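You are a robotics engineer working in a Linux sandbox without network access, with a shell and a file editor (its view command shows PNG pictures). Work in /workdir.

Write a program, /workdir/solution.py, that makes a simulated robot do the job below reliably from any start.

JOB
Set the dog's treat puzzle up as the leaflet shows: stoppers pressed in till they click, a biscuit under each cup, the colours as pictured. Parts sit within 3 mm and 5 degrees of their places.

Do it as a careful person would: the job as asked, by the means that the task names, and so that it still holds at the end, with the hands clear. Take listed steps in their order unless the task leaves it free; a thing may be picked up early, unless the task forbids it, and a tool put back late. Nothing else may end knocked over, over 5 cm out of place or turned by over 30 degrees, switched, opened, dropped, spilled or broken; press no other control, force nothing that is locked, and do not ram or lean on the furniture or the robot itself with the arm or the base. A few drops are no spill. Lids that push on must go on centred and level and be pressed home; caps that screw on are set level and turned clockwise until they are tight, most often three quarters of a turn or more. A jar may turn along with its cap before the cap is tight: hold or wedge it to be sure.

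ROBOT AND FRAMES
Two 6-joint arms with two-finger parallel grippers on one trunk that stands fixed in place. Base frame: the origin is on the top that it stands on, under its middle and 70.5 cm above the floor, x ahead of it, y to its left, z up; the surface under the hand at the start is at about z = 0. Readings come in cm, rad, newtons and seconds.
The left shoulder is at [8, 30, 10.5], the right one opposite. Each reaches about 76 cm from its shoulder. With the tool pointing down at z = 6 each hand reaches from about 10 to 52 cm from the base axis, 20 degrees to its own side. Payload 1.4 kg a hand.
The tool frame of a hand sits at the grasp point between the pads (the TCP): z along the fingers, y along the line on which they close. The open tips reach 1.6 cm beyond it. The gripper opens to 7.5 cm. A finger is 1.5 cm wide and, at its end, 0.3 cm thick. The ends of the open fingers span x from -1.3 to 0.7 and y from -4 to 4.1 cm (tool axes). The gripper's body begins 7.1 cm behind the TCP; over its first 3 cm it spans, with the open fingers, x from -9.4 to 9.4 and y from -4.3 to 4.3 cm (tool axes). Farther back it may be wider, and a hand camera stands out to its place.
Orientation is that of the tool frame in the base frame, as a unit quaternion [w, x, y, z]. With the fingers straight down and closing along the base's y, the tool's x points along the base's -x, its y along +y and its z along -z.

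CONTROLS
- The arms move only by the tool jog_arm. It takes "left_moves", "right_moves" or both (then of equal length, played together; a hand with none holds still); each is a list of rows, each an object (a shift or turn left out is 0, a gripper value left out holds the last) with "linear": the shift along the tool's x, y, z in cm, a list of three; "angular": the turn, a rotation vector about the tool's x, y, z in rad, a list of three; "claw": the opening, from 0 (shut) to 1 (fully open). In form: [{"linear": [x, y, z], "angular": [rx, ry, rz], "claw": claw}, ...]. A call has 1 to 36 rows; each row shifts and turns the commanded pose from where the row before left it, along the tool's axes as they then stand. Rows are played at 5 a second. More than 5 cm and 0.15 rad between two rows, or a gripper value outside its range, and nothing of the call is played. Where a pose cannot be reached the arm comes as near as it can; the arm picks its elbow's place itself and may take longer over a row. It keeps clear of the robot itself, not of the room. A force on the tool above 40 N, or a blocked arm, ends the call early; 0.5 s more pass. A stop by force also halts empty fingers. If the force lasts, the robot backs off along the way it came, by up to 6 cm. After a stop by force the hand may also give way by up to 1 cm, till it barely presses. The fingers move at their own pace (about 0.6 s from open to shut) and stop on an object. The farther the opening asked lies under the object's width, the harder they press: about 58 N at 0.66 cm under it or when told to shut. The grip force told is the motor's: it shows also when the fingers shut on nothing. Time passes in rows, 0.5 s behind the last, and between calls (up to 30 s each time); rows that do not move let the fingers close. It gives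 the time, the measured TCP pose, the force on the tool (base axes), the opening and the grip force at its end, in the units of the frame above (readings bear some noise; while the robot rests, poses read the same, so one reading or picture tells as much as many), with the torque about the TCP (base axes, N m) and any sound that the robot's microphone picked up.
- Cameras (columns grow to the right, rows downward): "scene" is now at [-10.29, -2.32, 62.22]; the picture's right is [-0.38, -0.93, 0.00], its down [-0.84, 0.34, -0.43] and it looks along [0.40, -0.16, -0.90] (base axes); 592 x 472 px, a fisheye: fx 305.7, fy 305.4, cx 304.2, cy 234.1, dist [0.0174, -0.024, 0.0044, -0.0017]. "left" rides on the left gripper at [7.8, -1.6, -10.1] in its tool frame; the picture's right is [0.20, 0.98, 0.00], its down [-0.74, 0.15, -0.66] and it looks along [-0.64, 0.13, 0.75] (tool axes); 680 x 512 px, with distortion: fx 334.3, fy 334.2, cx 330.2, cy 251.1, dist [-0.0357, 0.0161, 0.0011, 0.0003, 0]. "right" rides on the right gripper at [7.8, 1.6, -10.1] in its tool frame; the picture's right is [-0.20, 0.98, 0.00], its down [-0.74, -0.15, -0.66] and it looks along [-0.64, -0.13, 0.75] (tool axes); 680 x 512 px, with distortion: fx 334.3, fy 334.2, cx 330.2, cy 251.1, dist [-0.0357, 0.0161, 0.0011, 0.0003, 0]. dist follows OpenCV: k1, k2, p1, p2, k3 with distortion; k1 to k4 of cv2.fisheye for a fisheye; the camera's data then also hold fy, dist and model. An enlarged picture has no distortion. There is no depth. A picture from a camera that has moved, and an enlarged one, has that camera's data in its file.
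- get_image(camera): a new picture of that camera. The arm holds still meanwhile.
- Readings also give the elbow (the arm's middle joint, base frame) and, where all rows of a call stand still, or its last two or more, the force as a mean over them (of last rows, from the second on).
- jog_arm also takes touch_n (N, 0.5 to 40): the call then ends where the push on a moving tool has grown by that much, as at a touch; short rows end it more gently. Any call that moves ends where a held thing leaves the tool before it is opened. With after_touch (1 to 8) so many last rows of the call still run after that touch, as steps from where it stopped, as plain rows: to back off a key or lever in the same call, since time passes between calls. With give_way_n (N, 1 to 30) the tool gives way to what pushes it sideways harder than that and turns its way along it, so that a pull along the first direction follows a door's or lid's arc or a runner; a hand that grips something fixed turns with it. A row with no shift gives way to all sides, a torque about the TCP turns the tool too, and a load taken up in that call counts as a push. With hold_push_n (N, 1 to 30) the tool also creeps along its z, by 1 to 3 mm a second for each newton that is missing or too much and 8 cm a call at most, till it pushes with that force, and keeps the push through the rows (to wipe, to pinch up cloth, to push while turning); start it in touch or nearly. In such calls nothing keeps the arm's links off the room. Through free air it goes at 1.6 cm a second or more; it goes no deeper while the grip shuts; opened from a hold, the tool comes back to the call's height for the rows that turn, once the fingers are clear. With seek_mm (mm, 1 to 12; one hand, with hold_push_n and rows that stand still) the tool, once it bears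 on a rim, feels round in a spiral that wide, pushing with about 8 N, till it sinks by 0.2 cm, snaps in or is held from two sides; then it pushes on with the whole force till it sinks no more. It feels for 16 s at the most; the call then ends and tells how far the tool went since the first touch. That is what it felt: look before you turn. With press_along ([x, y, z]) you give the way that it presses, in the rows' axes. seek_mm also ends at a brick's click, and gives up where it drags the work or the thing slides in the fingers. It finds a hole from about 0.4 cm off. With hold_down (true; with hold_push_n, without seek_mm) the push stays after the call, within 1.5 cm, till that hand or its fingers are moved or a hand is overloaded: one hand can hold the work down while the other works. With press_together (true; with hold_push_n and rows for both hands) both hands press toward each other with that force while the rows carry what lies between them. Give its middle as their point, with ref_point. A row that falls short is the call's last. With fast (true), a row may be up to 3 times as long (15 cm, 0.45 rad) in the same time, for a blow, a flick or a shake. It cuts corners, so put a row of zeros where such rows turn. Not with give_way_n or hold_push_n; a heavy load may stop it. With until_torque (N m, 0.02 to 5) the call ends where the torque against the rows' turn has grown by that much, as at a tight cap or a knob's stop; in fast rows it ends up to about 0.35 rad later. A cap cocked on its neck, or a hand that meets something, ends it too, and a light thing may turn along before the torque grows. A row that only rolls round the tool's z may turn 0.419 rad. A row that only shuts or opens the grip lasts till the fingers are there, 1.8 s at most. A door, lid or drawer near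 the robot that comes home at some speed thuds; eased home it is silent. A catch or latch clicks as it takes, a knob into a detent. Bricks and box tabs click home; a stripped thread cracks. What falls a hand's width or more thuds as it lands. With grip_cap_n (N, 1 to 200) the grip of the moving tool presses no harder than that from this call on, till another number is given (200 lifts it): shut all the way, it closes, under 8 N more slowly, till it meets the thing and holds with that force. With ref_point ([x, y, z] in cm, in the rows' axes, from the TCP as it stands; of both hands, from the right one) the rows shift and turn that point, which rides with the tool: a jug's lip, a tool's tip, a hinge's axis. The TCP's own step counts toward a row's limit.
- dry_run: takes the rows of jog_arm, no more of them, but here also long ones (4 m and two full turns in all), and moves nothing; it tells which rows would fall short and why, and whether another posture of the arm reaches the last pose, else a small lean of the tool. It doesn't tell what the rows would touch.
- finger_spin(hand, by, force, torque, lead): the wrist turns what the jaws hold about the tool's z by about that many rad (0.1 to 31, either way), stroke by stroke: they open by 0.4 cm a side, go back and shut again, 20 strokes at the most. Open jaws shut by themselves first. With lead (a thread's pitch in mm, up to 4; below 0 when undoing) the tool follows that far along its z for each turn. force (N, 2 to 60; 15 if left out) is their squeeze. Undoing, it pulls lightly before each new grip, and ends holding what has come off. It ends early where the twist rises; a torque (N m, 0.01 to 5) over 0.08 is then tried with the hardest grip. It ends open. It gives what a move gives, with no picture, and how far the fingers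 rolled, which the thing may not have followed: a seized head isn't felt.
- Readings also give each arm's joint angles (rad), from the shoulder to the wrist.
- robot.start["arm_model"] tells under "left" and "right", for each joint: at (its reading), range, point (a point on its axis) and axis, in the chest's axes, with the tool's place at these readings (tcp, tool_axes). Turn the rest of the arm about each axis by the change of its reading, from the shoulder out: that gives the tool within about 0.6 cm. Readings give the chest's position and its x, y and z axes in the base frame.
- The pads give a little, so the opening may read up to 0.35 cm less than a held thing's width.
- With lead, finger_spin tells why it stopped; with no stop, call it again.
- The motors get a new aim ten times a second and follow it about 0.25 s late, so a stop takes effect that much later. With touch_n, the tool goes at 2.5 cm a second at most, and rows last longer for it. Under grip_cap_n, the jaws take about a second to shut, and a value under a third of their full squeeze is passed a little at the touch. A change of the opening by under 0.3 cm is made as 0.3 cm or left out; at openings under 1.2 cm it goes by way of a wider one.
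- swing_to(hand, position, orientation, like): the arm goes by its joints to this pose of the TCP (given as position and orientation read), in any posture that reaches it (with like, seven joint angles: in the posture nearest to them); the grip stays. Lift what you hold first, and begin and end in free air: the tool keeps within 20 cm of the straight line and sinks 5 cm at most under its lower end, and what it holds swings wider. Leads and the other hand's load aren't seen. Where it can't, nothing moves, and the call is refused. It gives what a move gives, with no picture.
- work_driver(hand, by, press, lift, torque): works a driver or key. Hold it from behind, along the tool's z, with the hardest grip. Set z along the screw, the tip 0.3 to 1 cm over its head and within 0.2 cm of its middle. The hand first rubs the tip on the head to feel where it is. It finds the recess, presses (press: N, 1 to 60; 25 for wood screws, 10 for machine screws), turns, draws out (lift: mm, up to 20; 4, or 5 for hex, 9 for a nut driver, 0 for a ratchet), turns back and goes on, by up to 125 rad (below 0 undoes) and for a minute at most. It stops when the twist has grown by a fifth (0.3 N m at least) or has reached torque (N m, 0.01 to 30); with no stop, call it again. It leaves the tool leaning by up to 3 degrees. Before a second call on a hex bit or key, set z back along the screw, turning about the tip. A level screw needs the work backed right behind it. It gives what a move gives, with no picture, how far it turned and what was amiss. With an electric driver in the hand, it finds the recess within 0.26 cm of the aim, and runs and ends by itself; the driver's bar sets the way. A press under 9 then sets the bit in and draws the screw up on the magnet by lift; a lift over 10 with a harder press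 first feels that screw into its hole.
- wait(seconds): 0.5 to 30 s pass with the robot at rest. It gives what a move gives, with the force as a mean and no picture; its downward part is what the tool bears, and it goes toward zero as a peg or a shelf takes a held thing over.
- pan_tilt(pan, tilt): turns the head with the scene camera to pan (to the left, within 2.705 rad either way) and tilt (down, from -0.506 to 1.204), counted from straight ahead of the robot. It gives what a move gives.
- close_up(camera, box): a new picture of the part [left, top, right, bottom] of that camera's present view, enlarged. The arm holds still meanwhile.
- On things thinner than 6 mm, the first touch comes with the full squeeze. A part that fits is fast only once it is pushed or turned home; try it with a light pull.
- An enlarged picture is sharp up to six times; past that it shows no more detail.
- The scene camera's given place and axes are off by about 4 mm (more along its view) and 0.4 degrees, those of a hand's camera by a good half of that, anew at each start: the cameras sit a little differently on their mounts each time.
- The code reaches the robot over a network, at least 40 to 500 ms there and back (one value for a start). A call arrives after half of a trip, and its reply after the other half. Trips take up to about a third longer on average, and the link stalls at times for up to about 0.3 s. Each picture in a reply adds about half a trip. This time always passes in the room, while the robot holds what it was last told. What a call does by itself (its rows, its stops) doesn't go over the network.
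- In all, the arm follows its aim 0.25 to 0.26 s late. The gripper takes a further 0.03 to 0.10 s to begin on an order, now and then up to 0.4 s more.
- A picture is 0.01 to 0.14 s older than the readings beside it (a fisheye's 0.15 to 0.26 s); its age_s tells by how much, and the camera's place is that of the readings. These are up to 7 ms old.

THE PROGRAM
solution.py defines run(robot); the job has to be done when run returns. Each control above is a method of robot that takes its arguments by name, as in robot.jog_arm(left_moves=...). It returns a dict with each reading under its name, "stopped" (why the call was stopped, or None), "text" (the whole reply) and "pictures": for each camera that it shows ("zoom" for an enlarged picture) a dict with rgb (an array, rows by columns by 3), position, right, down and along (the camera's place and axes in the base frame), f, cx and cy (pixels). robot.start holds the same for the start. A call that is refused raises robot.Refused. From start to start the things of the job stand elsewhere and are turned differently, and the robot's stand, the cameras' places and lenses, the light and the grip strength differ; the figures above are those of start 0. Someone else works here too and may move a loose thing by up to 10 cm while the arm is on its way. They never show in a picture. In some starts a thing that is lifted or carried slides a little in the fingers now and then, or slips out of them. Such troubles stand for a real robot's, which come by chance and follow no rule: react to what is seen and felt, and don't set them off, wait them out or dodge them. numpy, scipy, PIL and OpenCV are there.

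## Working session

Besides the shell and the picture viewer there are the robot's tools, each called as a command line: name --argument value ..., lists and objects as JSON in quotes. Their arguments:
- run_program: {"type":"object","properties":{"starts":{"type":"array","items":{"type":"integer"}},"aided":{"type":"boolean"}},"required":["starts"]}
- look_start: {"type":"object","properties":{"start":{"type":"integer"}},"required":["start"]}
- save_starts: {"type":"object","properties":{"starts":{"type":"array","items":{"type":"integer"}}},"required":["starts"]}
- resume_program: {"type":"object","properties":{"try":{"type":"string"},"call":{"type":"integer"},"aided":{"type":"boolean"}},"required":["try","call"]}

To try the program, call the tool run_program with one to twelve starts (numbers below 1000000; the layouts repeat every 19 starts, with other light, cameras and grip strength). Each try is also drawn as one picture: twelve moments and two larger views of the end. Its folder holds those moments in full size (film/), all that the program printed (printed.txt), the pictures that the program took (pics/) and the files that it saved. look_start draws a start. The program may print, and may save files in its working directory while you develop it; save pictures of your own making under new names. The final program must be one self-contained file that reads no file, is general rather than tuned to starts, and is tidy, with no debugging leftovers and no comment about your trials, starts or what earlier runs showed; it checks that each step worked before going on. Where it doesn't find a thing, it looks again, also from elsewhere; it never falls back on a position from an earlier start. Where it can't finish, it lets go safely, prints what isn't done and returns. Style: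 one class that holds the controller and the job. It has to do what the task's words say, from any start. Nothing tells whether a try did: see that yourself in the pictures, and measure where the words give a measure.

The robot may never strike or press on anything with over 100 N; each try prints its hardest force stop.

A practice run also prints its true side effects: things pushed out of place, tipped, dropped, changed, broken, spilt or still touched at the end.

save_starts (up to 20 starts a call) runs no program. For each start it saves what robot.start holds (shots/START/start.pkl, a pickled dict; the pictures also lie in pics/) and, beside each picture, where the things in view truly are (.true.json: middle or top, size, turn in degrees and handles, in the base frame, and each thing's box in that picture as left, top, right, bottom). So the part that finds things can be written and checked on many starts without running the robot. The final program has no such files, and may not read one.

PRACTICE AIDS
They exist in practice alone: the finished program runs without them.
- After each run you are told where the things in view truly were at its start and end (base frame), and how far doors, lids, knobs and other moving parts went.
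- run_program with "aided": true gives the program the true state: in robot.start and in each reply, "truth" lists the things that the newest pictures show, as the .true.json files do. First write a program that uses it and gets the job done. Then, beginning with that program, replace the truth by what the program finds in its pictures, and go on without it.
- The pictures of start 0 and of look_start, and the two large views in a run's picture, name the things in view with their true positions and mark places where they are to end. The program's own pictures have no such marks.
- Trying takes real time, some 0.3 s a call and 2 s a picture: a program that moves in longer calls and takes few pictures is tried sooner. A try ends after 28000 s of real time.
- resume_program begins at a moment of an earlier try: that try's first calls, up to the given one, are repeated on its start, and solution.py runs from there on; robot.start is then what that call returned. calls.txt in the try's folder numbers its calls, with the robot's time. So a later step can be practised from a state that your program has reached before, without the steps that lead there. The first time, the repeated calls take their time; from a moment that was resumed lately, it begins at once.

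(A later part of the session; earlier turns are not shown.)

```bash
cd /workdir && cat src/c_arm.py
```

```text
# ---------------------------------------------------------------- the arms
# Joint angles `q` are the true ones: the readings plus the `offsets` that calibration finds.
# It also finds `base`, the shift from the arm's own frame to the one that the head's camera sees.

OPENING = 2.0  # how much wider than a part the fingers come down on it
STIFFNESS = np.array([7800, 7800, 7800, 1000, 1000, 900])  # N cm per rad


def cheapest(options):
    return sorted(options, key=lambda option: option.cost)


@lru_cache(64)
def gripper(gap, side):
    """A hand in its tool frame: fingers, their carriage, body and wrist; given its side, also its camera."""
    solids = []
    for finger in (-1, 1):
        tip, knee, root = [(z, x, 0.58, finger * gap / 2, finger * (gap / 2 + thickness))
                           for z, x, thickness in ((1.51, -0.62, 0.28), (-0.85, -2.47, 0.65), (-5.5, -6.87, 2.6))]
        solids += [stack(tip, knee, step=0.1), stack(knee, root)]
    half = max(4.5, gap / 2 + 3)
    blocks = [(-5.5, -9, -9.6, 0.65, -half, half), (-9, -15, -7.3, -1.5, -2.9, 2.9), (-15, -22, -9, 1, -4, 4)]
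    if side:
        blocks.append((-9.3, -12.7, 6.9, 10.3, -1.7 * side - 1.5, -1.7 * side + 1.5))
    solids += [stack((z0, *outline), (z1, *outline), step=0.5) for z0, z1, *outline in blocks]
    return shape(solids, blur=0.25)


def headroom(hand, tool, floor):
    """How far the fingers have to be raised to clear a floor, and the height of the hand's body over it."""
    heights = [(solid.corners @ tool[2, :3]).min() + tool[2, 3] - floor for solid in hand.solids]
    lift = max(0, 0.25 - min(heights[:4]))
    return lift, min(heights[4:]) + lift


def holds_on(kind, T, side):
    """Ways to take a part however it lies: with the pads nearly level, at any lean that the table allows."""
    yaws = np.degrees(np.arctan2(T[2, 1], T[2, 0])) + np.array([0, 180, 15, 195, -15, 165])
    if abs(T[2, 2]) > 0.95:
        yaws = range(0, 360, 90 if kind is UPRIGHT else 20)
    elif kind is UPRIGHT:
        yaws = [yaw - wrap(yaw, 90) * (abs(wrap(yaw, 90)) < 20) for yaw in yaws[:2]]
    for yaw, opening in product(yaws, (OPENING, 1.2)):
        width = np.abs([np.sin(yaw * DEG), np.cos(yaw * DEG)]) @ (4, 1.6) if kind is UPRIGHT else kind.grasps[0].width
        hand = gripper(width + opening, side)
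        for height, lean in product(kind.waists, range(-180, 180, 5)):
            tool = T @ tool_pose(Z * height, yaw, lean) @ shift(*-PAD)
            if abs(tool[2, 1]) < 0.4 and tool[2, 2] < -0.6:
                lift, spare = headroom(hand, tool, lowest(kind, T))
                if lift < 0.6 and spare > 0.9:
                    cost = 2 / spare + 2 * lift + 8 * abs(tool[2, 1]) + 5 * (OPENING - opening)
                    yield SimpleNamespace(T=inverse(T) @ shift(z=lift) @ tool, width=width, opening=opening,
                                          direct=False, cost=cost + abs(height - kind.waists[0]) / 2)


def releases(kind, grasp, side):
    """For each way to rest over the origin, the best pose in which to let go of a held part; the best first.

    The part is turned about the line between the pads, best so far that it comes to stand.
    """
    hand, across, found = gripper(grasp.width + 1, side), pads_on(inverse(grasp.T))[:3, 1], []
    for over in {0, *(sign * over for over, _ in kind.falls for sign in (1, -1) if sign * over > -180)}:
        most, options = kind.steady if over == 0 else 15 * (kind is STOPPER), []
        for off in range(-most, most + 1, 5):
            T = resting(kind, turn(across * (over + off) * DEG))
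            lift, spare = headroom(hand, T @ grasp.T, 0)
            lift += max(0, 0.9 - spare)
            if (T @ grasp.T)[2, 2] < -0.4 and lift < (3 if kind is STOPPER else 0.45):
                cost = abs(over) / 6 + 3 * (off / (most + 1)) ** 2 + 2 / max(spare, 0.9) + 4 * lift
                options.append(SimpleNamespace(cost=cost, T=shift(z=lift) @ T, stands=over == 0,
                                               rest=resting(kind, turn(across * over * DEG))))
        found += cheapest(options)[:1]
    return cheapest(found)


def make_arm(start, name):
    model = start["arm_model"][name]
    chest = from_axes(start["chest axes"], start["chest position"])
    moving = np.linalg.norm(model["axis"], axis=1) > 0.5
    axes = unit(np.array(model["axis"])[moving]) @ chest[:3, :3].T
    points = carry(chest, np.array(model["point"])[moving])
    at = np.array(model["at"])[moving]
    arm = SimpleNamespace(name=name, side=1 if name == "left" else -1, moving=moving, axes=axes, points=points, at=at,
                          limits=np.array(model["range"])[moving].T, offsets=np.zeros(6), base=np.zeros(3), q=at,
                          home=chest @ from_axes(model["tool_axes"], model["tcp"]), held=None, parked=False)
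    arm.read_mount = arm.mount = inverse(read_tool(start, name)) @ make_view(start["pictures"][name]).T
    return arm


def read_tool(reply, name):
    rotation = Rotation.from_quat(np.roll(reply[name + "_orientation"], -1))
    return pose(rotation.as_matrix(), reply[name + "_position"])


def forward(arm, q):
    """The tool's pose at these joint angles, and its Jacobian."""
    T, axes, points = np.eye(4), np.zeros((6, 3)), np.zeros((6, 3))
    for i, change in enumerate(q - arm.at):
        axes[i], points[i] = T[:3, :3] @ arm.axes[i], carry(T, arm.points[i])
        rotation = cv2.Rodrigues(arm.axes[i] * change)[0]
        T = T @ pose(rotation, arm.points[i] - rotation @ arm.points[i])
    T = T @ arm.home
    return T, np.hstack([np.cross(axes, T[:3, 3] - points), axes]).T


def joints_at(arm, read, joints):
    """The true joint angles for a read tool pose, which is more exact than the read `joints`."""
    for _ in range(2):
        now, jacobian = forward(arm, joints)
        joints = joints + np.linalg.lstsq(jacobian, difference(now, read), rcond=1e-4)[0]
    return joints + arm.offsets


def tool_at(arm, q=None):
    return shift(*arm.base) @ forward(arm, arm.q if q is None else q)[0]


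def fit_errors(arm, sightings):
    """The joints' offsets and the base's shift that explain pairs of joint readings and true tool poses."""
    def misfit(errors):
        tools = [shift(*errors[6:]) @ forward(arm, joints + errors[:6] * DEG)[0] for joints, _ in sightings]
        gaps = [difference(tool, true) / np.repeat([0.12, 0.3 * DEG], 3) for tool, (_, true) in zip(tools, sightings)]
        return np.r_[np.ravel(gaps), errors / (1.5, 1.5, 2, 3, 3, 3, 2, 2, 2)]

    errors = least_squares(misfit, np.zeros(9)).x
    return errors[:6] * DEG, errors[6:]


def yielding(arm, q, point):
    """How far the soft joints have to be aimed past q for each newton that a point is to push straight down."""
    tool, jacobian = forward(arm, q)
    lever = point - arm.base - tool[:3, 3]
    return jacobian.T @ np.r_[-Z, np.cross(lever, -Z)] / STIFFNESS


def bearing(arm, point):
    """The direction from the arm's base to a point, in degrees."""
    return np.degrees(np.arctan2(point[1] - arm.points[0, 1], point[0] - arm.points[0, 0]))


def solve(arm, T, q=None, margin=0.03):
    """Joint angles for a tool pose; at a joint's limit the orientation gives way, not the position."""
    if q is None:
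        swing = (bearing(arm, T[:3, 3]) - bearing(arm, arm.home[:3, 3])) * DEG * arm.axes[0, 2]
        q = np.r_[arm.at[0] + swing, arm.at[1:]]
    low, high = arm.limits + arm.offsets + [[margin], [-margin]]
    weights = np.array([1, 1, 1, 5, 5, 5])
    for _ in range(30):
        now, jacobian = forward(arm, q)
        error, jacobian = difference(shift(*arm.base) @ now, T) * weights, jacobian * weights[:, None]
        for _ in range(2):
            step = np.linalg.solve(jacobian.T @ jacobian + 0.05 * np.eye(6), jacobian.T @ error)
            jacobian = jacobian * ~((q <= low) & (step < 0) | (q >= high) & (step > 0))
        q = np.clip(q + step / max(1, np.abs(step).max() / 0.5), low, high)
        if np.abs(step).max() < 2e-5:
            break
    return q


def reaches(arm, T, q):
    tool = tool_at(arm, q)
    return distance(tool, T) < 0.1 and angle(tool, T) < 0.5


def steps_between(A, B, length, degrees):
    count = int(np.ceil(max(distance(A, B) / length, angle(A, B) / degrees, 1e-6)))
    return [between(A, B, (i + 1) / count) for i in range(count)]


def glide(arm, q, T, pace=2.0, margin=0.03):
    """The joint path that takes the tool from q straight to T."""
    path = [q]
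    for waypoint in steps_between(tool_at(arm, q), T, pace, 4.5):
        path.append(solve(arm, waypoint, path[-1], margin))
    return path


def sweep(start, end):
    """The joint path that eases from one set of angles to another."""
    count = 2 + int(np.abs(end - start).max() / 0.06)
    return [start + (end - start) * share for share in 0.5 - 0.5 * np.cos(np.linspace(0, np.pi, count))]


def skirt(arm, start, end):
    """The joint path on which the tool keeps to the robot's side of what stands between two poses."""
    A, B = tool_at(arm, start), tool_at(arm, end)
    corner = between(A, B, 0.4)
    corner[0, 3] = min(A[0, 3], B[0, 3]) - 1
    path = glide(arm, start, corner, margin=0.11)
    return path + glide(arm, path[-1], B, margin=0.11)[1:]


def rows_along(arm, path):
    """Rows for jog_arm that follow a joint path."""
    poses = [tool_at(arm, path[0] - arm.offsets)]
    for q in path[1:]:
        poses += steps_between(poses[-1], tool_at(arm, q - arm.offsets), 4.5, 8)
    steps = [inverse(a) @ b for a, b in zip(poses, poses[1:])]
    return [{"linear": step[:3, 3].tolist(), "angular": rotvec(step).tolist()} for step in steps]


def post(x, y, radius, height):
    return shape([lathe((radius, 0), (radius, height))]), shift(x, y)


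ROBOT = [post(6, 30, 5.5, 25), post(6, -30, 5.5, 25), post(3, 0, 4.5, 50)]
PROBE = shape([lathe((0.5, 0), (5, 5), (5, 12))])  # the room that a hand needs over a part
BOUNDS = [(shape([stack((0, *outline), (25, *outline), step=2)]), np.eye(4))  # beyond them stand things of no concern
          for outline in ((49, 60, -70, 60), (18, 60, -70, -59), (42, 60, -60, -48))]
```

```bash
cd /workdir && sed -n 1,400p src/d_job.py
```

```text
# ---------------------------------------------------------------- the job

SEEN, FOUND = 0.62, 0.66  # the clarity asked of a thing where it is expected, and elsewhere
FELT = 2.5  # N of grip
PATIENCE = 9  # tries for one step


class TreatPuzzle:
    """Moves the arms, keeps track of the parts and builds the puzzle.

    A step that goes wrong raises RuntimeError; `build` then clears the hands, looks again and repeats it.
    """

    def __init__(self, robot):
        self.robot = robot
        self.arms = [make_arm(robot.start, name) for name in ("left", "right")]
        self.head_mount = np.eye(4)
        self.board = self.leaflet = None
        self.trays, self.loose, self.placed, self.doubts, self.steps = [], [], [], [], []
        self.drop = None
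        self.sure = self.clicked = False
        self.tries, self.chance = 0, np.random.default_rng(0)
        self.note(robot.start)

    # ------------------------------------------------------------ what stands where

    def things(self, *without):
        """Everything known that stands, as (shape, pose)."""
        items = [self.board, self.leaflet, *self.loose, *self.placed]
        items = [item for item in items if item and all(item is not other for other in without)]
        return [(item.kind, self.pose_of(item)) for item in items] + self.trays

    def pose_of(self, item):
        return self.board.T @ item.seat if hasattr(item, "seat") else item.T

    def forget(self, item):
        self.loose = [other for other in self.loose if other is not item]
        self.placed = [other for other in self.placed if other is not item]

    def missing(self):
        """How many parts of each name are not known to be anywhere."""
        known = self.loose + self.placed + [arm.held for arm in self.arms if arm.held]
        return Counter(kind.name for kind in KIT) - Counter(item.kind.name for item in known)

    def room(self, arm, tool, hand):
        """The free distance round a hand and what it holds, even if that slides, and their lowest height."""
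        bodies = [(hand, tool)]
        for depth in {0, max(0, slack(arm.held) - 1)} if arm.held else ():
            bodies.append((arm.held.kind, shift(z=-depth) @ tool @ arm.held.grip))
        obstacles = self.things() + ROBOT + ([] if arm.held else BOUNDS)
        return clearance(bodies, obstacles), min(lowest(body, T) for body, T in bodies)

    # ------------------------------------------------------------ moving

    def note(self, reply):
        """Takes over the readings and checks that the hands still have what they held."""
        self.clicked |= "snap" in reply.get("heard", "")
        for arm in self.arms:
            joints = np.array(reply[arm.name + "_joint angles"])[arm.moving]
            arm.q = joints_at(arm, read_tool(reply, arm.name), joints)
            arm.gap, arm.squeeze = reply[arm.name + "_finger_gap"], reply[arm.name + "_gripper_force"]
        for arm in self.arms:
            if arm.held and not self.clicked and (arm.gap < arm.held.width - 0.8 or arm.squeeze < 1.2):
                name, arm.held, self.drop = arm.held.kind.name, None, (arm, tool_at(arm)[:3, 3])
                raise RuntimeError(f"the {name} has slipped out of the fingers")

    def jog(self, arm, rows, **options):
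        """Plays rows and returns the last reply; it ends early where the robot stops."""
        arm.parked = False
        for first in range(0, len(rows), 36):
            reply = self.robot.jog_arm(**{arm.name + "_moves": rows[first:first + 36]}, **options)
            self.note(reply)
            if reply["stopped"] or "out of reach" in reply["text"]:
                break
        return reply

    def move(self, arm, target, tolerance=0.3, pace=1.5, **options):
        """Moves the tool straight to a pose and tells whether nothing stopped it."""
        for _ in range(3):
            path = glide(arm, arm.q, target, pace)
            if self.jog(arm, rows_along(arm, path), **options)["stopped"]:
                return False
            if distance(tool_at(arm), tool_at(arm, path[-1])) < tolerance:
                break
        return True

    def route(self, arm, goal, hand):
        """The joint paths up, across and down to a goal. Parts are carried as low as is safe."""
        floor = 2.5 if arm.held and self.sure and not self.missing() else 17
        best = -np.inf, None
        for height, skirts in product(range(6, 36, 3), (False, True) if arm.held else (False,)):
            up, down = (glide(arm, q, shift(z=max(0, height - tool_at(arm, q)[2, 3])) @ tool_at(arm, q), margin=0.11)
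                        for q in (arm.q, goal))
            across = skirt(arm, up[-1], down[-1]) if skirts else sweep(up[-1], down[-1])
            rooms = np.array([self.room(arm, tool_at(arm, q), hand) for q in across[::2] + across[-1:]])
            spare = min(rooms[:, 0].min() - 1.8, rooms[:, 1].min() - floor)
            if spare > best[0] + 0.1 and np.abs(across[-1] - down[-1]).max() < 0.05:
                best = spare, (up, across, down[::-1])
            if best[0] >= -0.1:
                break
        return best[1]

    def travel(self, arm, target, gap=None, descend=True):
        """Lifts the hand, takes it across and brings it down to a pose."""
        goal = solve(arm, target)
        for _ in range(3):
            up, across, down = self.route(arm, goal, gripper(max(arm.gap, gap or 0), arm.side))
            path = up + across + (down if descend else [])
            rows = rows_along(arm, path)
            if gap is not None:
                rows[len(rows) // 2]["claw"] = min(gap / 7.5, 1.0)
            reply = self.jog(arm, rows)
            if not reply["stopped"] and distance(tool_at(arm), tool_at(arm, path[-1])) < 3:
                return
            if "out of reach" not in reply["text"]:
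                break
        raise RuntimeError(f"the {arm.name} arm was stopped on its way")

    def set_gap(self, arm, gap, **options):
        self.jog(arm, [{"claw": min(gap / 7.5, 1.0)}, {}, {}], **options)

    def rise(self, arm):
        """Lifts a hand straight up from among the things."""
        tool = tool_at(arm)
        if tool[2, 3] < 21:
            self.move(arm, shift(z=22 - tool[2, 3]) @ tool, tolerance=2)

    def use(self, arm):
        """Parks the other arms out of this one's way; with None, all arms out of the head's view."""
        for other in self.arms:
            if other is not arm and not other.parked:
                yaw = 105 * other.side
                self.travel(other, tool_pose(carry(level(other.points[0] * [1, 1, 0], yaw), (42, 0, 27)), yaw, 34))
                other.parked = True

    # ------------------------------------------------------------ seeing

    def look(self, arm):
        view = make_view(self.robot.get_image(camera=arm.name)["pictures"][arm.name])
        arm.q = joints_at(arm, view.T @ inverse(arm.read_mount), arm.q - arm.offsets)
        view.T = tool_at(arm) @ arm.mount
        view.hiders = [(gripper(arm.gap + (0.7 if arm.held else 0), None), tool_at(arm))]
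        return view

    def overview(self, point, width):
        """An enlarged picture from the head of the stretch of table round a point."""
        self.use(None)
        camera = make_view(self.robot.start["pictures"]["scene"])
        sight = np.asarray(point) - camera.T[:3, 3]
        down = np.arctan2(-sight[2], np.hypot(sight[0], sight[1]))
        self.note(self.robot.pan_tilt(pan=float(np.arctan2(sight[1], sight[0])), tilt=float(min(down, 1.2))))
        half = camera.f[0] * np.arctan(width / 2 / np.linalg.norm(sight))
        box = np.r_[np.maximum(camera.centre - half, 0), np.minimum(camera.centre + half, camera.size)]
        view = make_view(self.robot.close_up(camera="scene", box=box.astype(int).tolist())["pictures"]["zoom"])
        view.T = view.T @ self.head_mount
        return view

    def look_at(self, arm, point):
        """Takes a picture of a place on the table with a hand's camera; after a setback from another side."""
        self.use(arm)
        base, point = arm.points[0] * [1, 1, 0], np.r_[point[:2], 0]
        yaw = bearing(arm, point) + self.chance.uniform(-1, 1) * min(45, 15 * self.whim())
        away = carry(level(point, yaw), (-9, 0, 0)) - base
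        foot = base + unit(away) * max(np.linalg.norm(away), 17)
        for height in 21, 24, 27:
            target = tool_pose(foot + Z * height, yaw, 10)
            if self.room(arm, tool_at(arm, solve(arm, target)), gripper(7.5, arm.side))[0] > 2.5:
                break
        self.travel(arm, target, 7.5)
        return self.look(arm)

    @staticmethod
    def shows(view, kind, T, others, doubt=0.3):
        """Whether a picture leaves little doubt that a thing of this kind is at a pose."""
        return clarity(view, kind, T, others, doubt) > FOUND and colour_match(view, kind, T, others) > 0.35

    def find_board(self):
        """Finds the board, which lies flat on the table and so also shows how the head's camera is off."""
        attitudes = [level((0, 0, 0), yaw) for yaw in range(-45, 46, 3)]
        for point in (28, -8, 0), (28, 12, 0), (28, -28, 0):
            view = self.overview(point, 50)
            for guess in search(view, BOARD, attitudes, table_places((10, 50), (-40, 30), 0, 0.65), 5):
                others = [(item.kind, guess @ item.seat) for item in self.placed]
                result = fit(view, BOARD, guess, (2, 2, 1, 0.4, 0.4, 5), 1.25, others, tries=3)
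                if self.shows(view, BOARD, result.T, others, doubt=0.1):
                    self.board = SimpleNamespace(kind=BOARD, T=level((*result.T[:2, 3], 0), heading(result.T)))
                    self.head_mount = self.head_mount @ inverse(view.T) @ self.board.T @ inverse(result.T) @ view.T
                    return
        raise RuntimeError("the board is nowhere to be seen")

    def read_leaflet(self):
        """The cups in the order of the wells, as the leaflet's view from above has them."""
        attitudes = [level((0, 0, 0), yaw) for yaw in range(-30, 31, 3)]
        disc, slips = (table_places((-size, size), (-size, size), 0, 0.25) @ PAGE for size in (0.6, 2.0))
        pictured = slips[:, None, None] + PICTURED_WELLS[:, None] + disc
        for point in (50, 15, 10), (50, -10, 10), (45, 30, 10), (50, 5, 5):
            view = self.overview(point, 62)
            guesses = search(view, LEAFLET, attitudes, table_places((25, 60), (-45, 45), 0, 1.0), 5)
            fits = [fit(view, LEAFLET, T, (2, 2, 0.3, 0.3, 0.3, 5), 2.0, tries=3) for T in guesses]
            for result in sorted(fits, key=lambda result: -result.score):
                if self.shows(view, LEAFLET, result.T, []):
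                    self.leaflet = SimpleNamespace(kind=LEAFLET, T=result.T)
                    colours = np.median(sample(view.smooth, project(view, carry(result.T, pictured))), axis=2)
                    matches = [(resemblance(colours, [cup.printed for cup in order]).min(1).max(), order)
                               for order in permutations(CUPS)]
                    (match, order), (second, _) = sorted(matches, key=lambda match: -match[0])[:2]
                    if match > max(0.2, 1.5 * second):
                        return order
        raise RuntimeError("the leaflet cannot be read")

    def find_trays(self, views):
        """Finds the trays; the one in which the uprights stand has a rack on their side."""
        self.trays, others, found = [], self.things(), []
        attitudes = [level((0, 0, 0), yaw) for yaw in range(-30, 31, 4)]
        for view in views:
            for guess in search(view, TRAY, attitudes, table_places((12, 45), (-60, 45), 0, 0.8), 3):
                T = fit(view, TRAY, guess, (1, 1, 0.2, 0.3, 0.3, 3), 1.0, others, tries=3).T
                found.append((clarity(view, TRAY, T, others, doubt=0.3), level((*T[:2, 3], 0), heading(T))))
        for clear, T in sorted(found, key=lambda entry: -entry[0]):
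            if clear > FOUND and all(distance(T, other) > 20 for _, other in self.trays):
                uprights = [(inverse(T) @ item.T)[:2, 3] for item in self.loose if item.kind is UPRIGHT]
                sides = [np.sign(x) for x, y in uprights if abs(x) < 11 and abs(y) < 15]
                self.trays.append((RIM_WITH_RACK if sides else RIM, T @ turn(Z * np.pi * (sum(sides) < 0))))

    def has_room(self, kind, T):
        """Whether a part could be at a pose without taking another one's place."""
        middle, things = shift(*kind.middle), self.things()
        gaps = [distance(T @ middle, place @ middle) for other, place in things if other is kind]
        return min(gaps, default=99) > max(2.4, kind.radius / 2) and clearance([(kind, T)], things, 0) > -0.95

    def spot(self, view, kind, others, fallen, area, count=1):
        """The poses at which a picture may show a loose part of a kind, of which there are so many."""
        places = table_places(*area, TRAY_FLOOR / 2, 1.3 * kind.grain)
        places[depth_in(BOARD.solids[0], carry(inverse(self.board.T), places + Z)) > 0, 2] = BOARD_TOP
        variants = 4 if fallen else 3 if kind.period == 180 else 1
        guesses = search(view, kind, attitudes_of(kind, fallen), places, (count + 5) * variants, variants)
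        guesses += [self.board.T @ seat @ shift(z=height) for other, seat in self.undone()[:1]
                    for height in (0, kind.entry) if fallen and other is kind]
        poses = [fit_loose(view, kind, T, others, fallen, 0.75).T for T in guesses
                 if clearance([(kind, T)], [other for other in others if other[0] is not BOARD], 0) > -1]
        ranked = sorted(((clarity(view, kind, T, others, doubt=0.3), T) for T in poses), key=lambda entry: -entry[0])
        poses = [T for clear, T in ranked[:count + 2] if clear > 0.5]
        poses += [T @ turn_about(kind.middle, Y * np.pi) for T in poses if fallen]
        poses = [fit_loose(view, kind, T, others, fallen, 0.5, rounds=3).T for T in poses]
        return [T for T in poses if self.shows(view, kind, T, others)]

    def collect(self, views, fallen, area=((6, 52), (-60, 50))):
        """Adds the missing parts that the pictures show; those that a closer look has belied count less."""
        for name, count in self.missing().items():
            kind, others, found = KINDS[name], self.things(), []
            for view in views:
                for T in self.spot(view, kind, others, fallen, area, count):
                    doubts = sum(distance(T, item.T) < 1.5 and angle(T, item.T) < 12 for item in self.doubts)
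                    found.append((agreement(views, kind, T, others) - 0.3 * doubts, T))
            for credit, T in sorted(found, key=lambda entry: -entry[0]):
                if credit > 0 and self.missing()[name] and self.has_room(kind, T):
                    self.loose.append(SimpleNamespace(kind=kind, T=T, fallen=fallen, views=list(views)))

    def track(self, view, item, reach, rounds=0):
        """Measures a loose part again and tells whether it is still there."""
        kind, others = item.kind, self.things(item)
        result = fit_loose(view, kind, item.T, others, item.fallen, reach, rounds)
        poses = [result.T] if result.sight > 0.4 and clarity(view, kind, result.T, others) > SEEN else []
        if item.fallen:
            poses += self.spot(view, kind, others, True, round_about(carry(item.T, kind.middle), 3))
        if len(poses) > 1:
            item.views.append(view)
            poses.sort(key=lambda T: -agreement(item.views, kind, T, others))
        item.T = poses[0] if poses else item.T
        return bool(poses)

    def survey(self, fallen):
        """Checks the standing parts with the head, and looks for all others."""
        views = [self.overview(point, 48) for point in ((29, 23, 2), (29, -42, 4), (26, -9, 2))]
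        self.loose = [item for item in self.loose
                      if not item.fallen and any(self.track(view, item, 0.75) for view in views)]
        if self.drop and self.missing():
            self.collect(views + [self.look_at(*self.drop)], fallen, round_about(self.drop[1], 13))
        self.collect(views, fallen)
        if len(self.trays) < 2:
            self.find_trays(views)

    def hunt(self, fallen):
        """Looks with the hands' cameras, from one place after another, for the parts that are still missing."""
        left, right = self.arms
        places = [(right, 28, -42), (right, 22, -54), (right, 36, -12), (left, 28, 26), (left, 22, 2), (left, 26, 40),
                  (right, 44, -36), (right, 18, -16), (left, 38, 6)]
        for arm, *point in places:
            if self.missing():
                self.collect([self.look_at(arm, point)], fallen)

    def sight_board(self, arm, view, first):
        """Where a hand's picture has the board; at first the arm's errors may put it far from its place."""
        T = self.board.T
        if first:
            attitudes = [turn((np.array(step) - 1) * 4 * DEG) @ pose(T[:3, :3]) for step in np.ndindex(3, 3, 3)]
            places = T[:3, 3] + np.vstack([table_places((-4, 4), (-4, 4), z, 0.65) for z in (-1.5, 0, 1.5)])
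            starts = search(view, BOARD, attitudes, places, 5)
            result = fit(view, BOARD, T, (2, 2, 2, 4, 4, 4), 1.2, starts=starts, tries=3)
        else:
            wrist = inverse(T) @ tool_at(arm) @ shift(z=-12)
            result = fit(view, BOARD, T, (1, 1, 1, 4, 4, 4), 1.2, pivot=wrist, tries=6)
        if clarity(view, BOARD, result.T) > FOUND:
            return result.T
        if first:
            raise RuntimeError("the board is not where it was")
        return self.sight_board(arm, view, True)

    def calibrate(self, arm):
        """Finds the camera's place from the fingers, and the arm's errors from three views of the board."""
        self.use(arm)
        sightings = []
        for aside, roll, lean, height in (-4, 0, 16, 12), (10, 30, 35, 18), (6, 40, 5, 9):
            point = carry(self.board.T, (0, aside * arm.side, BOARD_TOP))
            target = tool_pose(point, bearing(arm, point) + roll * arm.side, lean) @ shift(z=-height)
            if sightings:
                self.jog(arm, rows_along(arm, sweep(arm.q, solve(arm, target))))
            else:
                self.travel(arm, target)
            view, tool = self.look(arm), tool_at(arm)
            if not sightings:
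                bare = SimpleNamespace(**{**vars(view), "hiders": []})
                fingers = fit(bare, gripper(arm.gap, None), tool, (0.2, 0.2, 0.2, 0.1, 0.1, 0.1), 0.7, pivot=np.eye(4))
                arm.mount = inverse(fingers.T) @ view.T
                view.T = tool @ arm.mount
            joints = arm.q - arm.offsets
            sightings.append((joints, self.board.T @ inverse(self.sight_board(arm, view, not sightings)) @ tool))
            arm.offsets, arm.base = fit_errors(arm, sightings)
            arm.q = joints + arm.offsets

    def measure_held(self, arm, view):
        """Measures how a part sits in the fingers, and looks along it whether it has slid."""
        item, kind, tool, others = arm.held, arm.held.kind, tool_at(arm), self.things()
        result = fit_held(view, kind, tool, [item.taken, item.grip], others)
        rolls = (0, -7, 7) if kind is BOTTLE else (0,)
        slid = best_of(fit_held(view, kind, tool, [item.grip @ level(-Z * depth, roll) for roll in rolls], others, True)
                       for depth in np.arange(0.5, slack(item) + 0.5, 0.6))
        if slid.score > result.score + 0.05 and clarity(view, kind, slid.T) > SEEN:
            grips = [inverse(tool) @ slid.T @ shift(x, 0, z) for x in (0, -0.4, 0.4) for z in (0, -0.3, 0.3)]
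            result = fit_held(view, kind, tool, grips, others, True)
            item.taken = inverse(tool) @ result.T
        if clarity(view, kind, result.T, others) < SEEN:
            raise RuntimeError(f"the {kind.name} is not seen in the fingers")
        item.grip = inverse(tool) @ result.T
        return result.T

    def measure_seat(self, view, kind, seat, hiders, reach=0.6):
        """Where a seat is now, from the board and the parts that it holds."""
        uprights = [item for item in self.placed if item.kind is UPRIGHT]
        others, model = self.things(self.board, *uprights) + hiders, board_with(uprights)
        board = fit(view, model, self.board.T, (0.5, 0.5, 0.3, 0.3, 0.3, 1.5), reach, others, tries=5)
        if clarity(view, model, board.T, others) < SEEN:
            raise RuntimeError("the board is not where it was")
        if kind is not STOPPER:
            self.board.T = board.T
            return board.T @ seat
        bottle = min((item for item in self.placed if item.kind is BOTTLE), key=lambda item: distance(item.seat, seat))
        others, spread = self.things(bottle) + hiders, (0.2, 0.3, 0.2, 0.7, 4, 1)
        result = fit(view, BOTTLE, board.T @ bottle.seat, spread, 0.6, others, pivot=np.eye(4), tries=3)
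        if clarity(view, BOTTLE, result.T, others) > SEEN:
            bottle.hangs = inverse(board.T) @ result.T
        return board.T @ bottle.hangs @ inverse(bottle.seat) @ seat

    def misplaced(self, view, item):
        """Whether a picture clearly shows that a part is not in its seat."""
        kind = item.kind
        goal = self.measure_seat(view, kind, item.seat, [] if kind is UPRIGHT else [(kind, self.pose_of(item))])
        others, spin = self.things(item), kind.period == 180
        snug = fit(view, kind, goal, (0.1, 0.1, 0.1, 1.5, 1.5, 0.1 + spin), 0.3, others, tries=3)
        free = fit(view, kind, goal, (0.6, 0.6, 0.6, 6, 6, 0.1 + 6 * spin), 0.9, others, tries=5)
        off = distance(goal @ shift(*kind.middle), free.T @ shift(*kind.middle)) > 0.35 or angle(goal, free.T) > 5
        absent = clarity(view, kind, snug.T, [other for other in others if other[0] is not BOARD]) < 0.45
        return snug.sight > 0.3 and (absent or off and free.score > snug.score + 0.15)

    def inspect(self):
        """Checks from the head that the parts are still in their seats, and takes back the steps of the others."""
        self.find_board()
        view = self.overview(carry(self.board.T, (0, 0, 6)), 36)
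        for item in self.placed[::-1]:
            if self.misplaced(view, item):
                print(f"Setback: a {item.kind.name} is no longer in its place")
                self.forget(item)

    # ------------------------------------------------------------ planning

    def whim(self):
        """A random cost, so that a step that has gone wrong is not tried in the same way each time."""
        return self.chance.uniform(0, 2 * max(0, self.tries - 1))

    def strain(self, arm, tool, lift, margin):
        """How badly a pose suits an arm; infinite unless it reaches the pose and can lift the tool from it."""
        if abs(wrap(heading(tool) + 180 - bearing(arm, tool[:3, 3]))) > 115:
            return np.inf
        q, raised = solve(arm, tool, margin=margin), shift(z=lift) @ tool
        if not (reaches(arm, tool, q) and reaches(arm, raised, solve(arm, raised, q, margin))):
            return np.inf
        return ((q[4] - np.pi / 2) / 0.6) ** 2 + q[5] ** 2 + max(0, -tool[1, 3] * arm.side - 16)
```

```bash
cd /workdir && sed -n 400,770p src/d_job.py
```

```text
    def best_turn(self, arm, kind, T, grasp, opening, lift, obstacles, strict=True):
        """The cost and the turn, of those that leave a part at T as it is, that suit the arm best."""
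        hand, options = gripper(grasp.width + opening, arm.side), []
        for yaw in range(0, 360, kind.period):
            twist = turn(Z * yaw * DEG)
            tool = T @ twist @ grasp.T
            cost = self.strain(arm, tool, lift, 0.1 if strict else 0.04)
            if kind is STOPPER and T[2, 3] > 10:
                cost += 6 * (tool[:3, 1] @ self.board.T[:3, 1]) ** 2
            options.append((cost, twist))
        best = np.inf, None
        for cost, twist in sorted(options, key=lambda option: option[0]):
            if cost < best[0]:
                room = clearance([(hand, T @ twist @ grasp.T)], obstacles + ROBOT, 2)
                if room > (0.25 if strict else -0.2):
                    best = min(best, (cost + 3 * (2 - room) ** 2, twist), key=lambda option: option[0])
        return best

    def free_spots(self, item):
        """The level places, with their costs, at which a part could be set down."""
        spots, others = table_places((14, 47), (-53, 41), 0, 3), self.things(item) + ROBOT + BOUNDS
        for _, T in self.trays:
            spots[(np.abs(carry(inverse(T), spots)[:, :2]) < (11, 15)).all(1), 2] = TRAY_FLOOR
        spots = spots[(np.abs(carry(inverse(self.board.T), spots)[:, :2]) > (9.2, 12.5)).any(1)]
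        rooms = [clearance([(PROBE, shift(*spot))], others, 6) for spot in spots]
        return [(distance(item.T, shift(*spot)) / 15 - room, spot) for room, spot in zip(rooms, spots) if room > 0.5]

    def task_for(self, item, seat):
        """What a plan goes by: the things round a part, the free spots, and the grasps that can seat it."""
        kind, finishes = item.kind, []
        for arm, grasp in product(self.arms, kind.grasps):
            cost, _ = self.best_turn(arm, kind, self.board.T @ seat, grasp, 0.8, kind.hover, self.things(item, self.board))
            finishes.append(SimpleNamespace(arm=arm, grasp=grasp, cost=cost + grasp.cost + self.whim()))
        return SimpleNamespace(kind=kind, others=self.things(item), finishes=cheapest(finishes),
                               spots=lru_cache(lambda: self.free_spots(item)))

    def plan_direct(self, task, T):
        """The arm and the grasp, if any, with which a standing part can both be taken and be put in its seat."""
        least, best = np.inf, None
        for finish in task.finishes if tilt(T) < 25 else ():
            if finish.cost < least:
                cost, twist = self.best_turn(finish.arm, task.kind, T, finish.grasp, OPENING, 1, task.others)
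                if finish.cost + cost < least:
                    grasp = SimpleNamespace(T=twist @ finish.grasp.T, width=finish.grasp.width, opening=OPENING,
                                            direct=True)
                    least, best = finish.cost + cost, (finish.arm, grasp)
        return best

    def can_take(self, arm, task, T, grasp):
        tool = T @ grasp.T
        shut, wide = (gripper(grasp.width + opening, arm.side) for opening in (0.4, grasp.opening))
        back = self.standoff(task.kind, T, tool)
        return (self.strain(arm, tool, 1, 0.08) < 12 and distance(tool_at(arm, solve(arm, back)), back) < 0.3
                and clearance([(shut, tool), (wide, tool)], [(task.kind, T)]) > 0.05
                and clearance([(wide, tool), (wide, back)], task.others + ROBOT) > 0.1 - 0.05 * self.tries)

    def landings(self, arm, task, grasp, release):
        """The places, handiest first, at which an arm can let go of a part in this way."""
        hand, places = gripper(grasp.width + 1, arm.side), []
        for (cost, spot), yaw in product(task.spots(), range(-100, 101, 25)):
            away = np.linalg.norm((spot - arm.points[0])[:2])
            place = level(spot, bearing(arm, spot) + yaw - heading(release.T @ grasp.T) - 180)
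            if 15 < away < 45:
                places.append(SimpleNamespace(T=place, cost=cost + abs(away - 28) / 4 + self.chance.uniform(0, 3)))
        for place in cheapest(places)[:250]:
            tool = place.T @ release.T @ grasp.T
            bodies = [(task.kind, place.T @ release.rest), (hand, tool), (hand, tool @ shift(z=-4))]
            if self.strain(arm, tool, 2, 0.08) < 12 and clearance(bodies, task.others + ROBOT + BOUNDS, 1) > 0.9:
                yield place.T

    def plan_landing(self, arm, task, grasp, detours):
        """The poses, if any, in which to let go of a part and in which it then rests, with so many detours to go.

        With more than one to go, it is enough that the part gets into the open.
        """
        for release in releases(task.kind, grasp, arm.side):
            for place in islice(self.landings(arm, task, grasp, release), 8 if detours else 15 * release.stands):
                if detours > 1 or self.plan_way(task, place @ release.rest, detours):
                    return place @ release.T, place @ release.rest
        return None

    def plan_way(self, task, T, detours):
        """The arm and the grasp, if any, by which a part gets to its seat if it is set down so often on the way."""
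        if not detours:
            return self.plan_direct(task, T)
        options = []
        for arm in self.arms:
            for grasp in holds_on(task.kind, T, arm.side):
                for release in releases(task.kind, grasp, arm.side)[:1]:
                    if detours > 1 or release.stands:
                        cost = grasp.cost + release.cost + abs(arm.points[0, 1] - T[1, 3]) / 30 + self.whim() / 2
                        options.append(SimpleNamespace(arm=arm, grasp=grasp, cost=cost))
        ways = ((way.arm, way.grasp) for way in cheapest(options) if self.can_take(way.arm, task, T, way.grasp))
        return next((way for way in islice(ways, 4) if self.plan_landing(way[0], task, way[1], detours - 1)), None)

    def plan(self, item, seat):
        """The arm and the grasp for a part; it may first have to be brought into the open and stood up."""
        task = self.task_for(item, seat)
        for detours in range(4):
            way = self.plan_way(task, item.T, detours)
            if way:
                return way
        raise RuntimeError(f"neither arm can take the {item.kind.name}")

    # ------------------------------------------------------------ handling

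    @staticmethod
    def standoff(kind, T, tool):
        """The pose, drawn back along the fingers, at which their tips are well above the part."""
        top = carry(T, kind.points)[:, 2].max()
        return tool @ shift(z=-(top + 4.5 - tool[2, 3]) / max(-tool[2, 2], 0.75))

    def approach(self, kind, seat):
        """Brings a hand over a loose part, and follows the part if someone has moved it."""
        for _ in range(5):
            items = [item for item in self.loose if item.kind is kind]
            if not items:
                break
            item = min(items, key=lambda item: (not item.fallen, distance(item.T, self.board.T @ seat)))
            arm, grasp = self.plan(item, seat)
            self.use(arm)
            self.travel(arm, self.standoff(kind, item.T, item.T @ grasp.T), grasp.width + grasp.opening)
            planned, view = item.T, self.look(arm)
            if not self.track(view, item, 1.2, rounds=3):
                self.forget(item)
                self.doubts.append(item)
                self.collect([view], item.fallen, round_about(carry(planned, kind.middle), 13))
                if len(items) > sum(other.kind is kind for other in self.loose):
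                    break
            elif distance(planned, item.T) < 2 and angle(planned, item.T) < 12:
                return arm, item, grasp
        raise RuntimeError(f"no {kind.name} is to be seen where one was expected")

    def close_on(self, arm, kind, width):
        """Shuts the fingers on a part.

        Even a capped grip meets a thing with a jolt. So the fingers take only their smallest step onto a
        brittle part, from a millimetre nearer each time, till they feel it.
        """
        if kind.force:
            self.set_gap(arm, 0, grip_cap_n=kind.force)
            return
        for gap in width + np.array([0.25, 0.15, 0.05, -0.05]):
            rows = [row for step in (0.8, 0, -0.19) for row in ({"claw": (gap + step) / 7.5}, {})]
            self.jog(arm, rows + [{}], grip_cap_n=200)
            if arm.squeeze > FELT:
                return

    def take(self, arm, item, grasp):
        kind = item.kind
        self.move(arm, self.standoff(kind, item.T, item.T @ grasp.T), 0.5)
        self.move(arm, item.T @ grasp.T @ shift(z=-1.8), 0.5, touch_n=12)
        view, others = self.look(arm), self.things(item)
        result = fit_resting(view, kind, item.T, others, 0.5)
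        if result.sight > 0.4 and clarity(view, kind, result.T, others) > SEEN and distance(item.T, result.T) < 1:
            item.T = result.T
        elif not item.fallen:
            raise RuntimeError(f"the {kind.name} has moved")
        self.move(arm, item.T @ grasp.T, 0.15, touch_n=10)
        self.close_on(arm, kind, grasp.width)
        if abs(arm.gap - grasp.width) > 0.6 or arm.squeeze < FELT:
            raise RuntimeError(f"the fingers missed the {kind.name}")
        self.forget(item)
        grip = inverse(tool_at(arm)) @ item.T
        item.taken = item.grip = shift(y=-carry(grip, carry(grasp.T, PAD))[1]) @ grip
        item.width, arm.held = grasp.width, item
        self.move(arm, shift(z=3) @ tool_at(arm), 1.0, pace=1.0)
        self.measure_held(arm, self.look(arm))

    def let_go(self, arm, opening):
        width, arm.held, self.clicked = arm.held.width, None, False
        self.set_gap(arm, width + opening)

    def landing(self, arm):
        """The poses in which the held part is to be let go and will rest; at worst where it was taken from."""
        item = arm.held
        task, grasp = self.task_for(item, self.undone()[0][1]), SimpleNamespace(T=inverse(item.grip), width=item.width)
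        landings = (self.plan_landing(arm, task, grasp, detours) for detours in range(3))
        return next(filter(None, landings), (item.T, item.T))

    def set_down(self, arm):
        """Sets the held part down at a free spot, standing if the grip allows it."""
        item = arm.held
        goal, rest = self.landing(arm)
        self.travel(arm, shift(z=2 + slack(item)) @ goal @ inverse(item.grip))
        with suppress(RuntimeError):
            self.measure_held(arm, self.look(arm))
        self.bring(arm, goal, 1.2, touch_n=10)
        self.move(arm, shift(z=-0.1) @ goal @ inverse(item.grip), 0.25, pace=0.5, touch_n=6)
        self.let_go(arm, 1.0)
        self.set_gap(arm, item.width + OPENING)
        self.move(arm, tool_at(arm) @ shift(z=-4), 1.5)
        self.loose.append(SimpleNamespace(kind=item.kind, T=rest, fallen=True, views=[]))
        self.drop = arm, goal[:3, 3]

    def measure(self, arm, seat):
        """The poses of the held part and of its seat, from one picture."""
        view = self.look(arm)
        held = self.measure_held(arm, view)
        return held, self.measure_seat(view, arm.held.kind, seat, [(arm.held.kind, held)])

    def bring(self, arm, goal, height, **options):
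        """Moves the held part, in one go, to a height straight above a pose."""
        return self.move(arm, shift(z=height) @ goal @ inverse(arm.held.grip), np.inf, **options)

    @staticmethod
    def offset(arm, goal):
        """How far the held part is beside a pose and above it."""
        x, y, z = (tool_at(arm) @ arm.held.grip - goal)[:3, 3]
        return np.hypot(x, y), z

    def align(self, arm, seat):
        """Brings the held part just above its seat and returns the seat's pose.

        Coming down in small steps keeps the joints' friction on one side, so that corrections take effect.
        """
        entry = arm.held.kind.entry
        for _ in range(5):
            held, goal = self.measure(arm, seat)
            beside, above = self.offset(arm, goal)
            if beside < 0.4 and above < entry + 1.5 and angle(held, goal) < 2:
                break
            self.bring(arm, goal, entry + 1.0)
        for _ in range(8):
            beside, above = self.offset(arm, goal)
            if beside < 0.08 and above < entry + 0.55:
                break
            self.bring(arm, goal, max(above - 0.5, min(above, entry + 0.35), entry + 0.15))
        return goal

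    def press(self, arm, goal):
        """Pushes the held part ever harder till it is home or clicks, and takes the push off again.

        The uprights lean over under the least sideways force, so the push has to be truly vertical.
        """
        def is_home(margin):
            return self.clicked if kind is STOPPER else self.offset(arm, goal)[1] < margin

        kind, force, self.clicked = arm.held.kind, 0, False
        path = glide(arm, arm.q, goal @ inverse(arm.held.grip), 0.4)
        rest, step = path[-1], yielding(arm, path[-1], goal[:3, 3])
        reply = self.jog(arm, rows_along(arm, path), **({} if kind is STOPPER else {"touch_n": 6}))
        while force < kind.push and not is_home(0.15) and not reply["stopped"]:
            reply = self.jog(arm, rows_along(arm, [rest + step * (force + more) for more in range(5)]))
            force += 4
        home = is_home(0.5 if kind is BISCUIT else 0.27)
        if force:
            self.jog(arm, rows_along(arm, [rest + step * less for less in range(force, -1, -2)]))
        return home or is_home(0.15)

    def lower(self, arm, seat):
        """Lowers the held part into its seat and tells whether it has gone home."""
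        goal = self.align(arm, seat)
        if self.press(arm, goal):
            return True
        self.move(arm, shift(z=arm.held.kind.entry + 1.2 - self.offset(arm, goal)[1]) @ tool_at(arm), 0.5)
        return False

    def put(self, arm, seat):
        """Carries the held part to its seat, puts it in and checks that it stays there."""
        item, kind, goal = arm.held, arm.held.kind, self.board.T @ seat
        grasp = SimpleNamespace(T=inverse(item.grip), width=item.width)
        _, twist = self.best_turn(arm, kind, goal, grasp, 0.8, kind.hover, self.things(self.board), False)
        if twist is None:
            raise RuntimeError(f"the {kind.name} has turned in the fingers")
        self.travel(arm, shift(z=kind.hover) @ goal @ twist @ grasp.T, descend=False)
        view = self.look(arm)
        held = self.measure_held(arm, view)
        if in_sight(view, carry(self.board.T, BOARD.points), [(kind, held)]).mean() > 0.15:
            goal = self.measure_seat(view, kind, seat, [(kind, held)], 1.2)
        self.travel(arm, shift(z=kind.hover) @ goal @ twist @ inverse(item.grip))
        if not any(self.lower(arm, seat @ twist @ shift(x=aside)) for aside in (0, 0, 0.2, -0.2, 0)):
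            raise RuntimeError(f"the {kind.name} does not go in")
        self.placed.append(SimpleNamespace(kind=kind, seat=seat, hangs=seat))
        self.drop = arm, goal[:3, 3]
        self.let_go(arm, 0.8)
        self.move(arm, self.standoff(kind, self.board.T @ seat, tool_at(arm)), 1.5)
        if self.misplaced(self.look(arm), self.placed[-1]):
            raise RuntimeError(f"the {kind.name} may not have stayed in its place")

    # ------------------------------------------------------------ the steps

    def prepare(self):
        """Reads the leaflet, finds everything and calibrates the arms."""
        for arm in self.arms:
            self.rise(arm)
        self.find_board()
        cups = self.read_leaflet()
        self.steps = [(UPRIGHT, seat) for seat in MORTISES] + [(BOTTLE, seat) for seat in CRADLES]
        self.steps += [(STOPPER, seat @ MOUTH) for seat in CRADLES] + [(BISCUIT, seat) for seat in HOLLOWS[::-1]]
        self.steps += list(zip(cups, WELLS))[::-1]
        self.survey(False)
        for _ in range(3):
            before = self.board.T
            try:
                for arm in self.arms:
                    self.calibrate(arm)
            except RuntimeError as setback:
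                print(f"Setback: {setback}")
                before = None
            self.find_board()
            if before is not None and distance(before, self.board.T) < 0.3 and angle(before, self.board.T) < 1:
                self.hunt(False)
                self.sure = True
                return
        raise RuntimeError("the arms could not be calibrated")

    def undone(self):
        return [(kind, seat) for kind, seat in self.steps if not any(item.seat is seat for item in self.placed)]

    def clear_hands(self):
        for arm in self.arms:
            if arm.held:
                self.set_down(arm)
            elif not arm.parked:
                self.set_gap(arm, arm.gap + 1)
                self.rise(arm)
        self.use(None)

    def recover(self):
        """Gets the hands clear and finds everything anew."""
        self.clear_hands()
        self.inspect()
        self.survey(True)
        self.hunt(True)
        self.sure = True

    def advance(self):
        """Does the next step or, where its part cannot be taken straight to its seat, makes a detour with it."""
        kind, seat = self.undone()[0]
        arm, item, grasp = self.approach(kind, seat)
        self.take(arm, item, grasp)
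        if grasp.direct:
            self.put(arm, seat)
            self.tries, self.doubts, self.drop = 0, [], None
        else:
            self.set_down(arm)

    def build(self):
        self.prepare()
        for _ in range(len(self.steps) + 3 * PATIENCE):
            try:
                self.tries += 1
                if not self.sure:
                    self.recover()
                elif not self.undone():
                    self.inspect()
                if not self.undone():
                    return
                self.advance()
            except (RuntimeError, self.robot.Refused) as setback:
                print(f"Setback: {setback}")
                self.sure = False
            if self.tries >= PATIENCE:
                break
        raise RuntimeError("too many setbacks")

    def run(self):
        try:
            self.build()
            print("The puzzle is set up.")
        except (RuntimeError, self.robot.Refused) as reason:
            with suppress(RuntimeError, self.robot.Refused):
                self.clear_hands()
            names = [kind.name for kind, _ in self.undone()] if self.steps else ["all parts"]
            print(f"Given up: {reason}. Not in place: {', '.join(names) or 'nothing that is known'}.")


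def run(robot):
    TreatPuzzle(robot).run()
```

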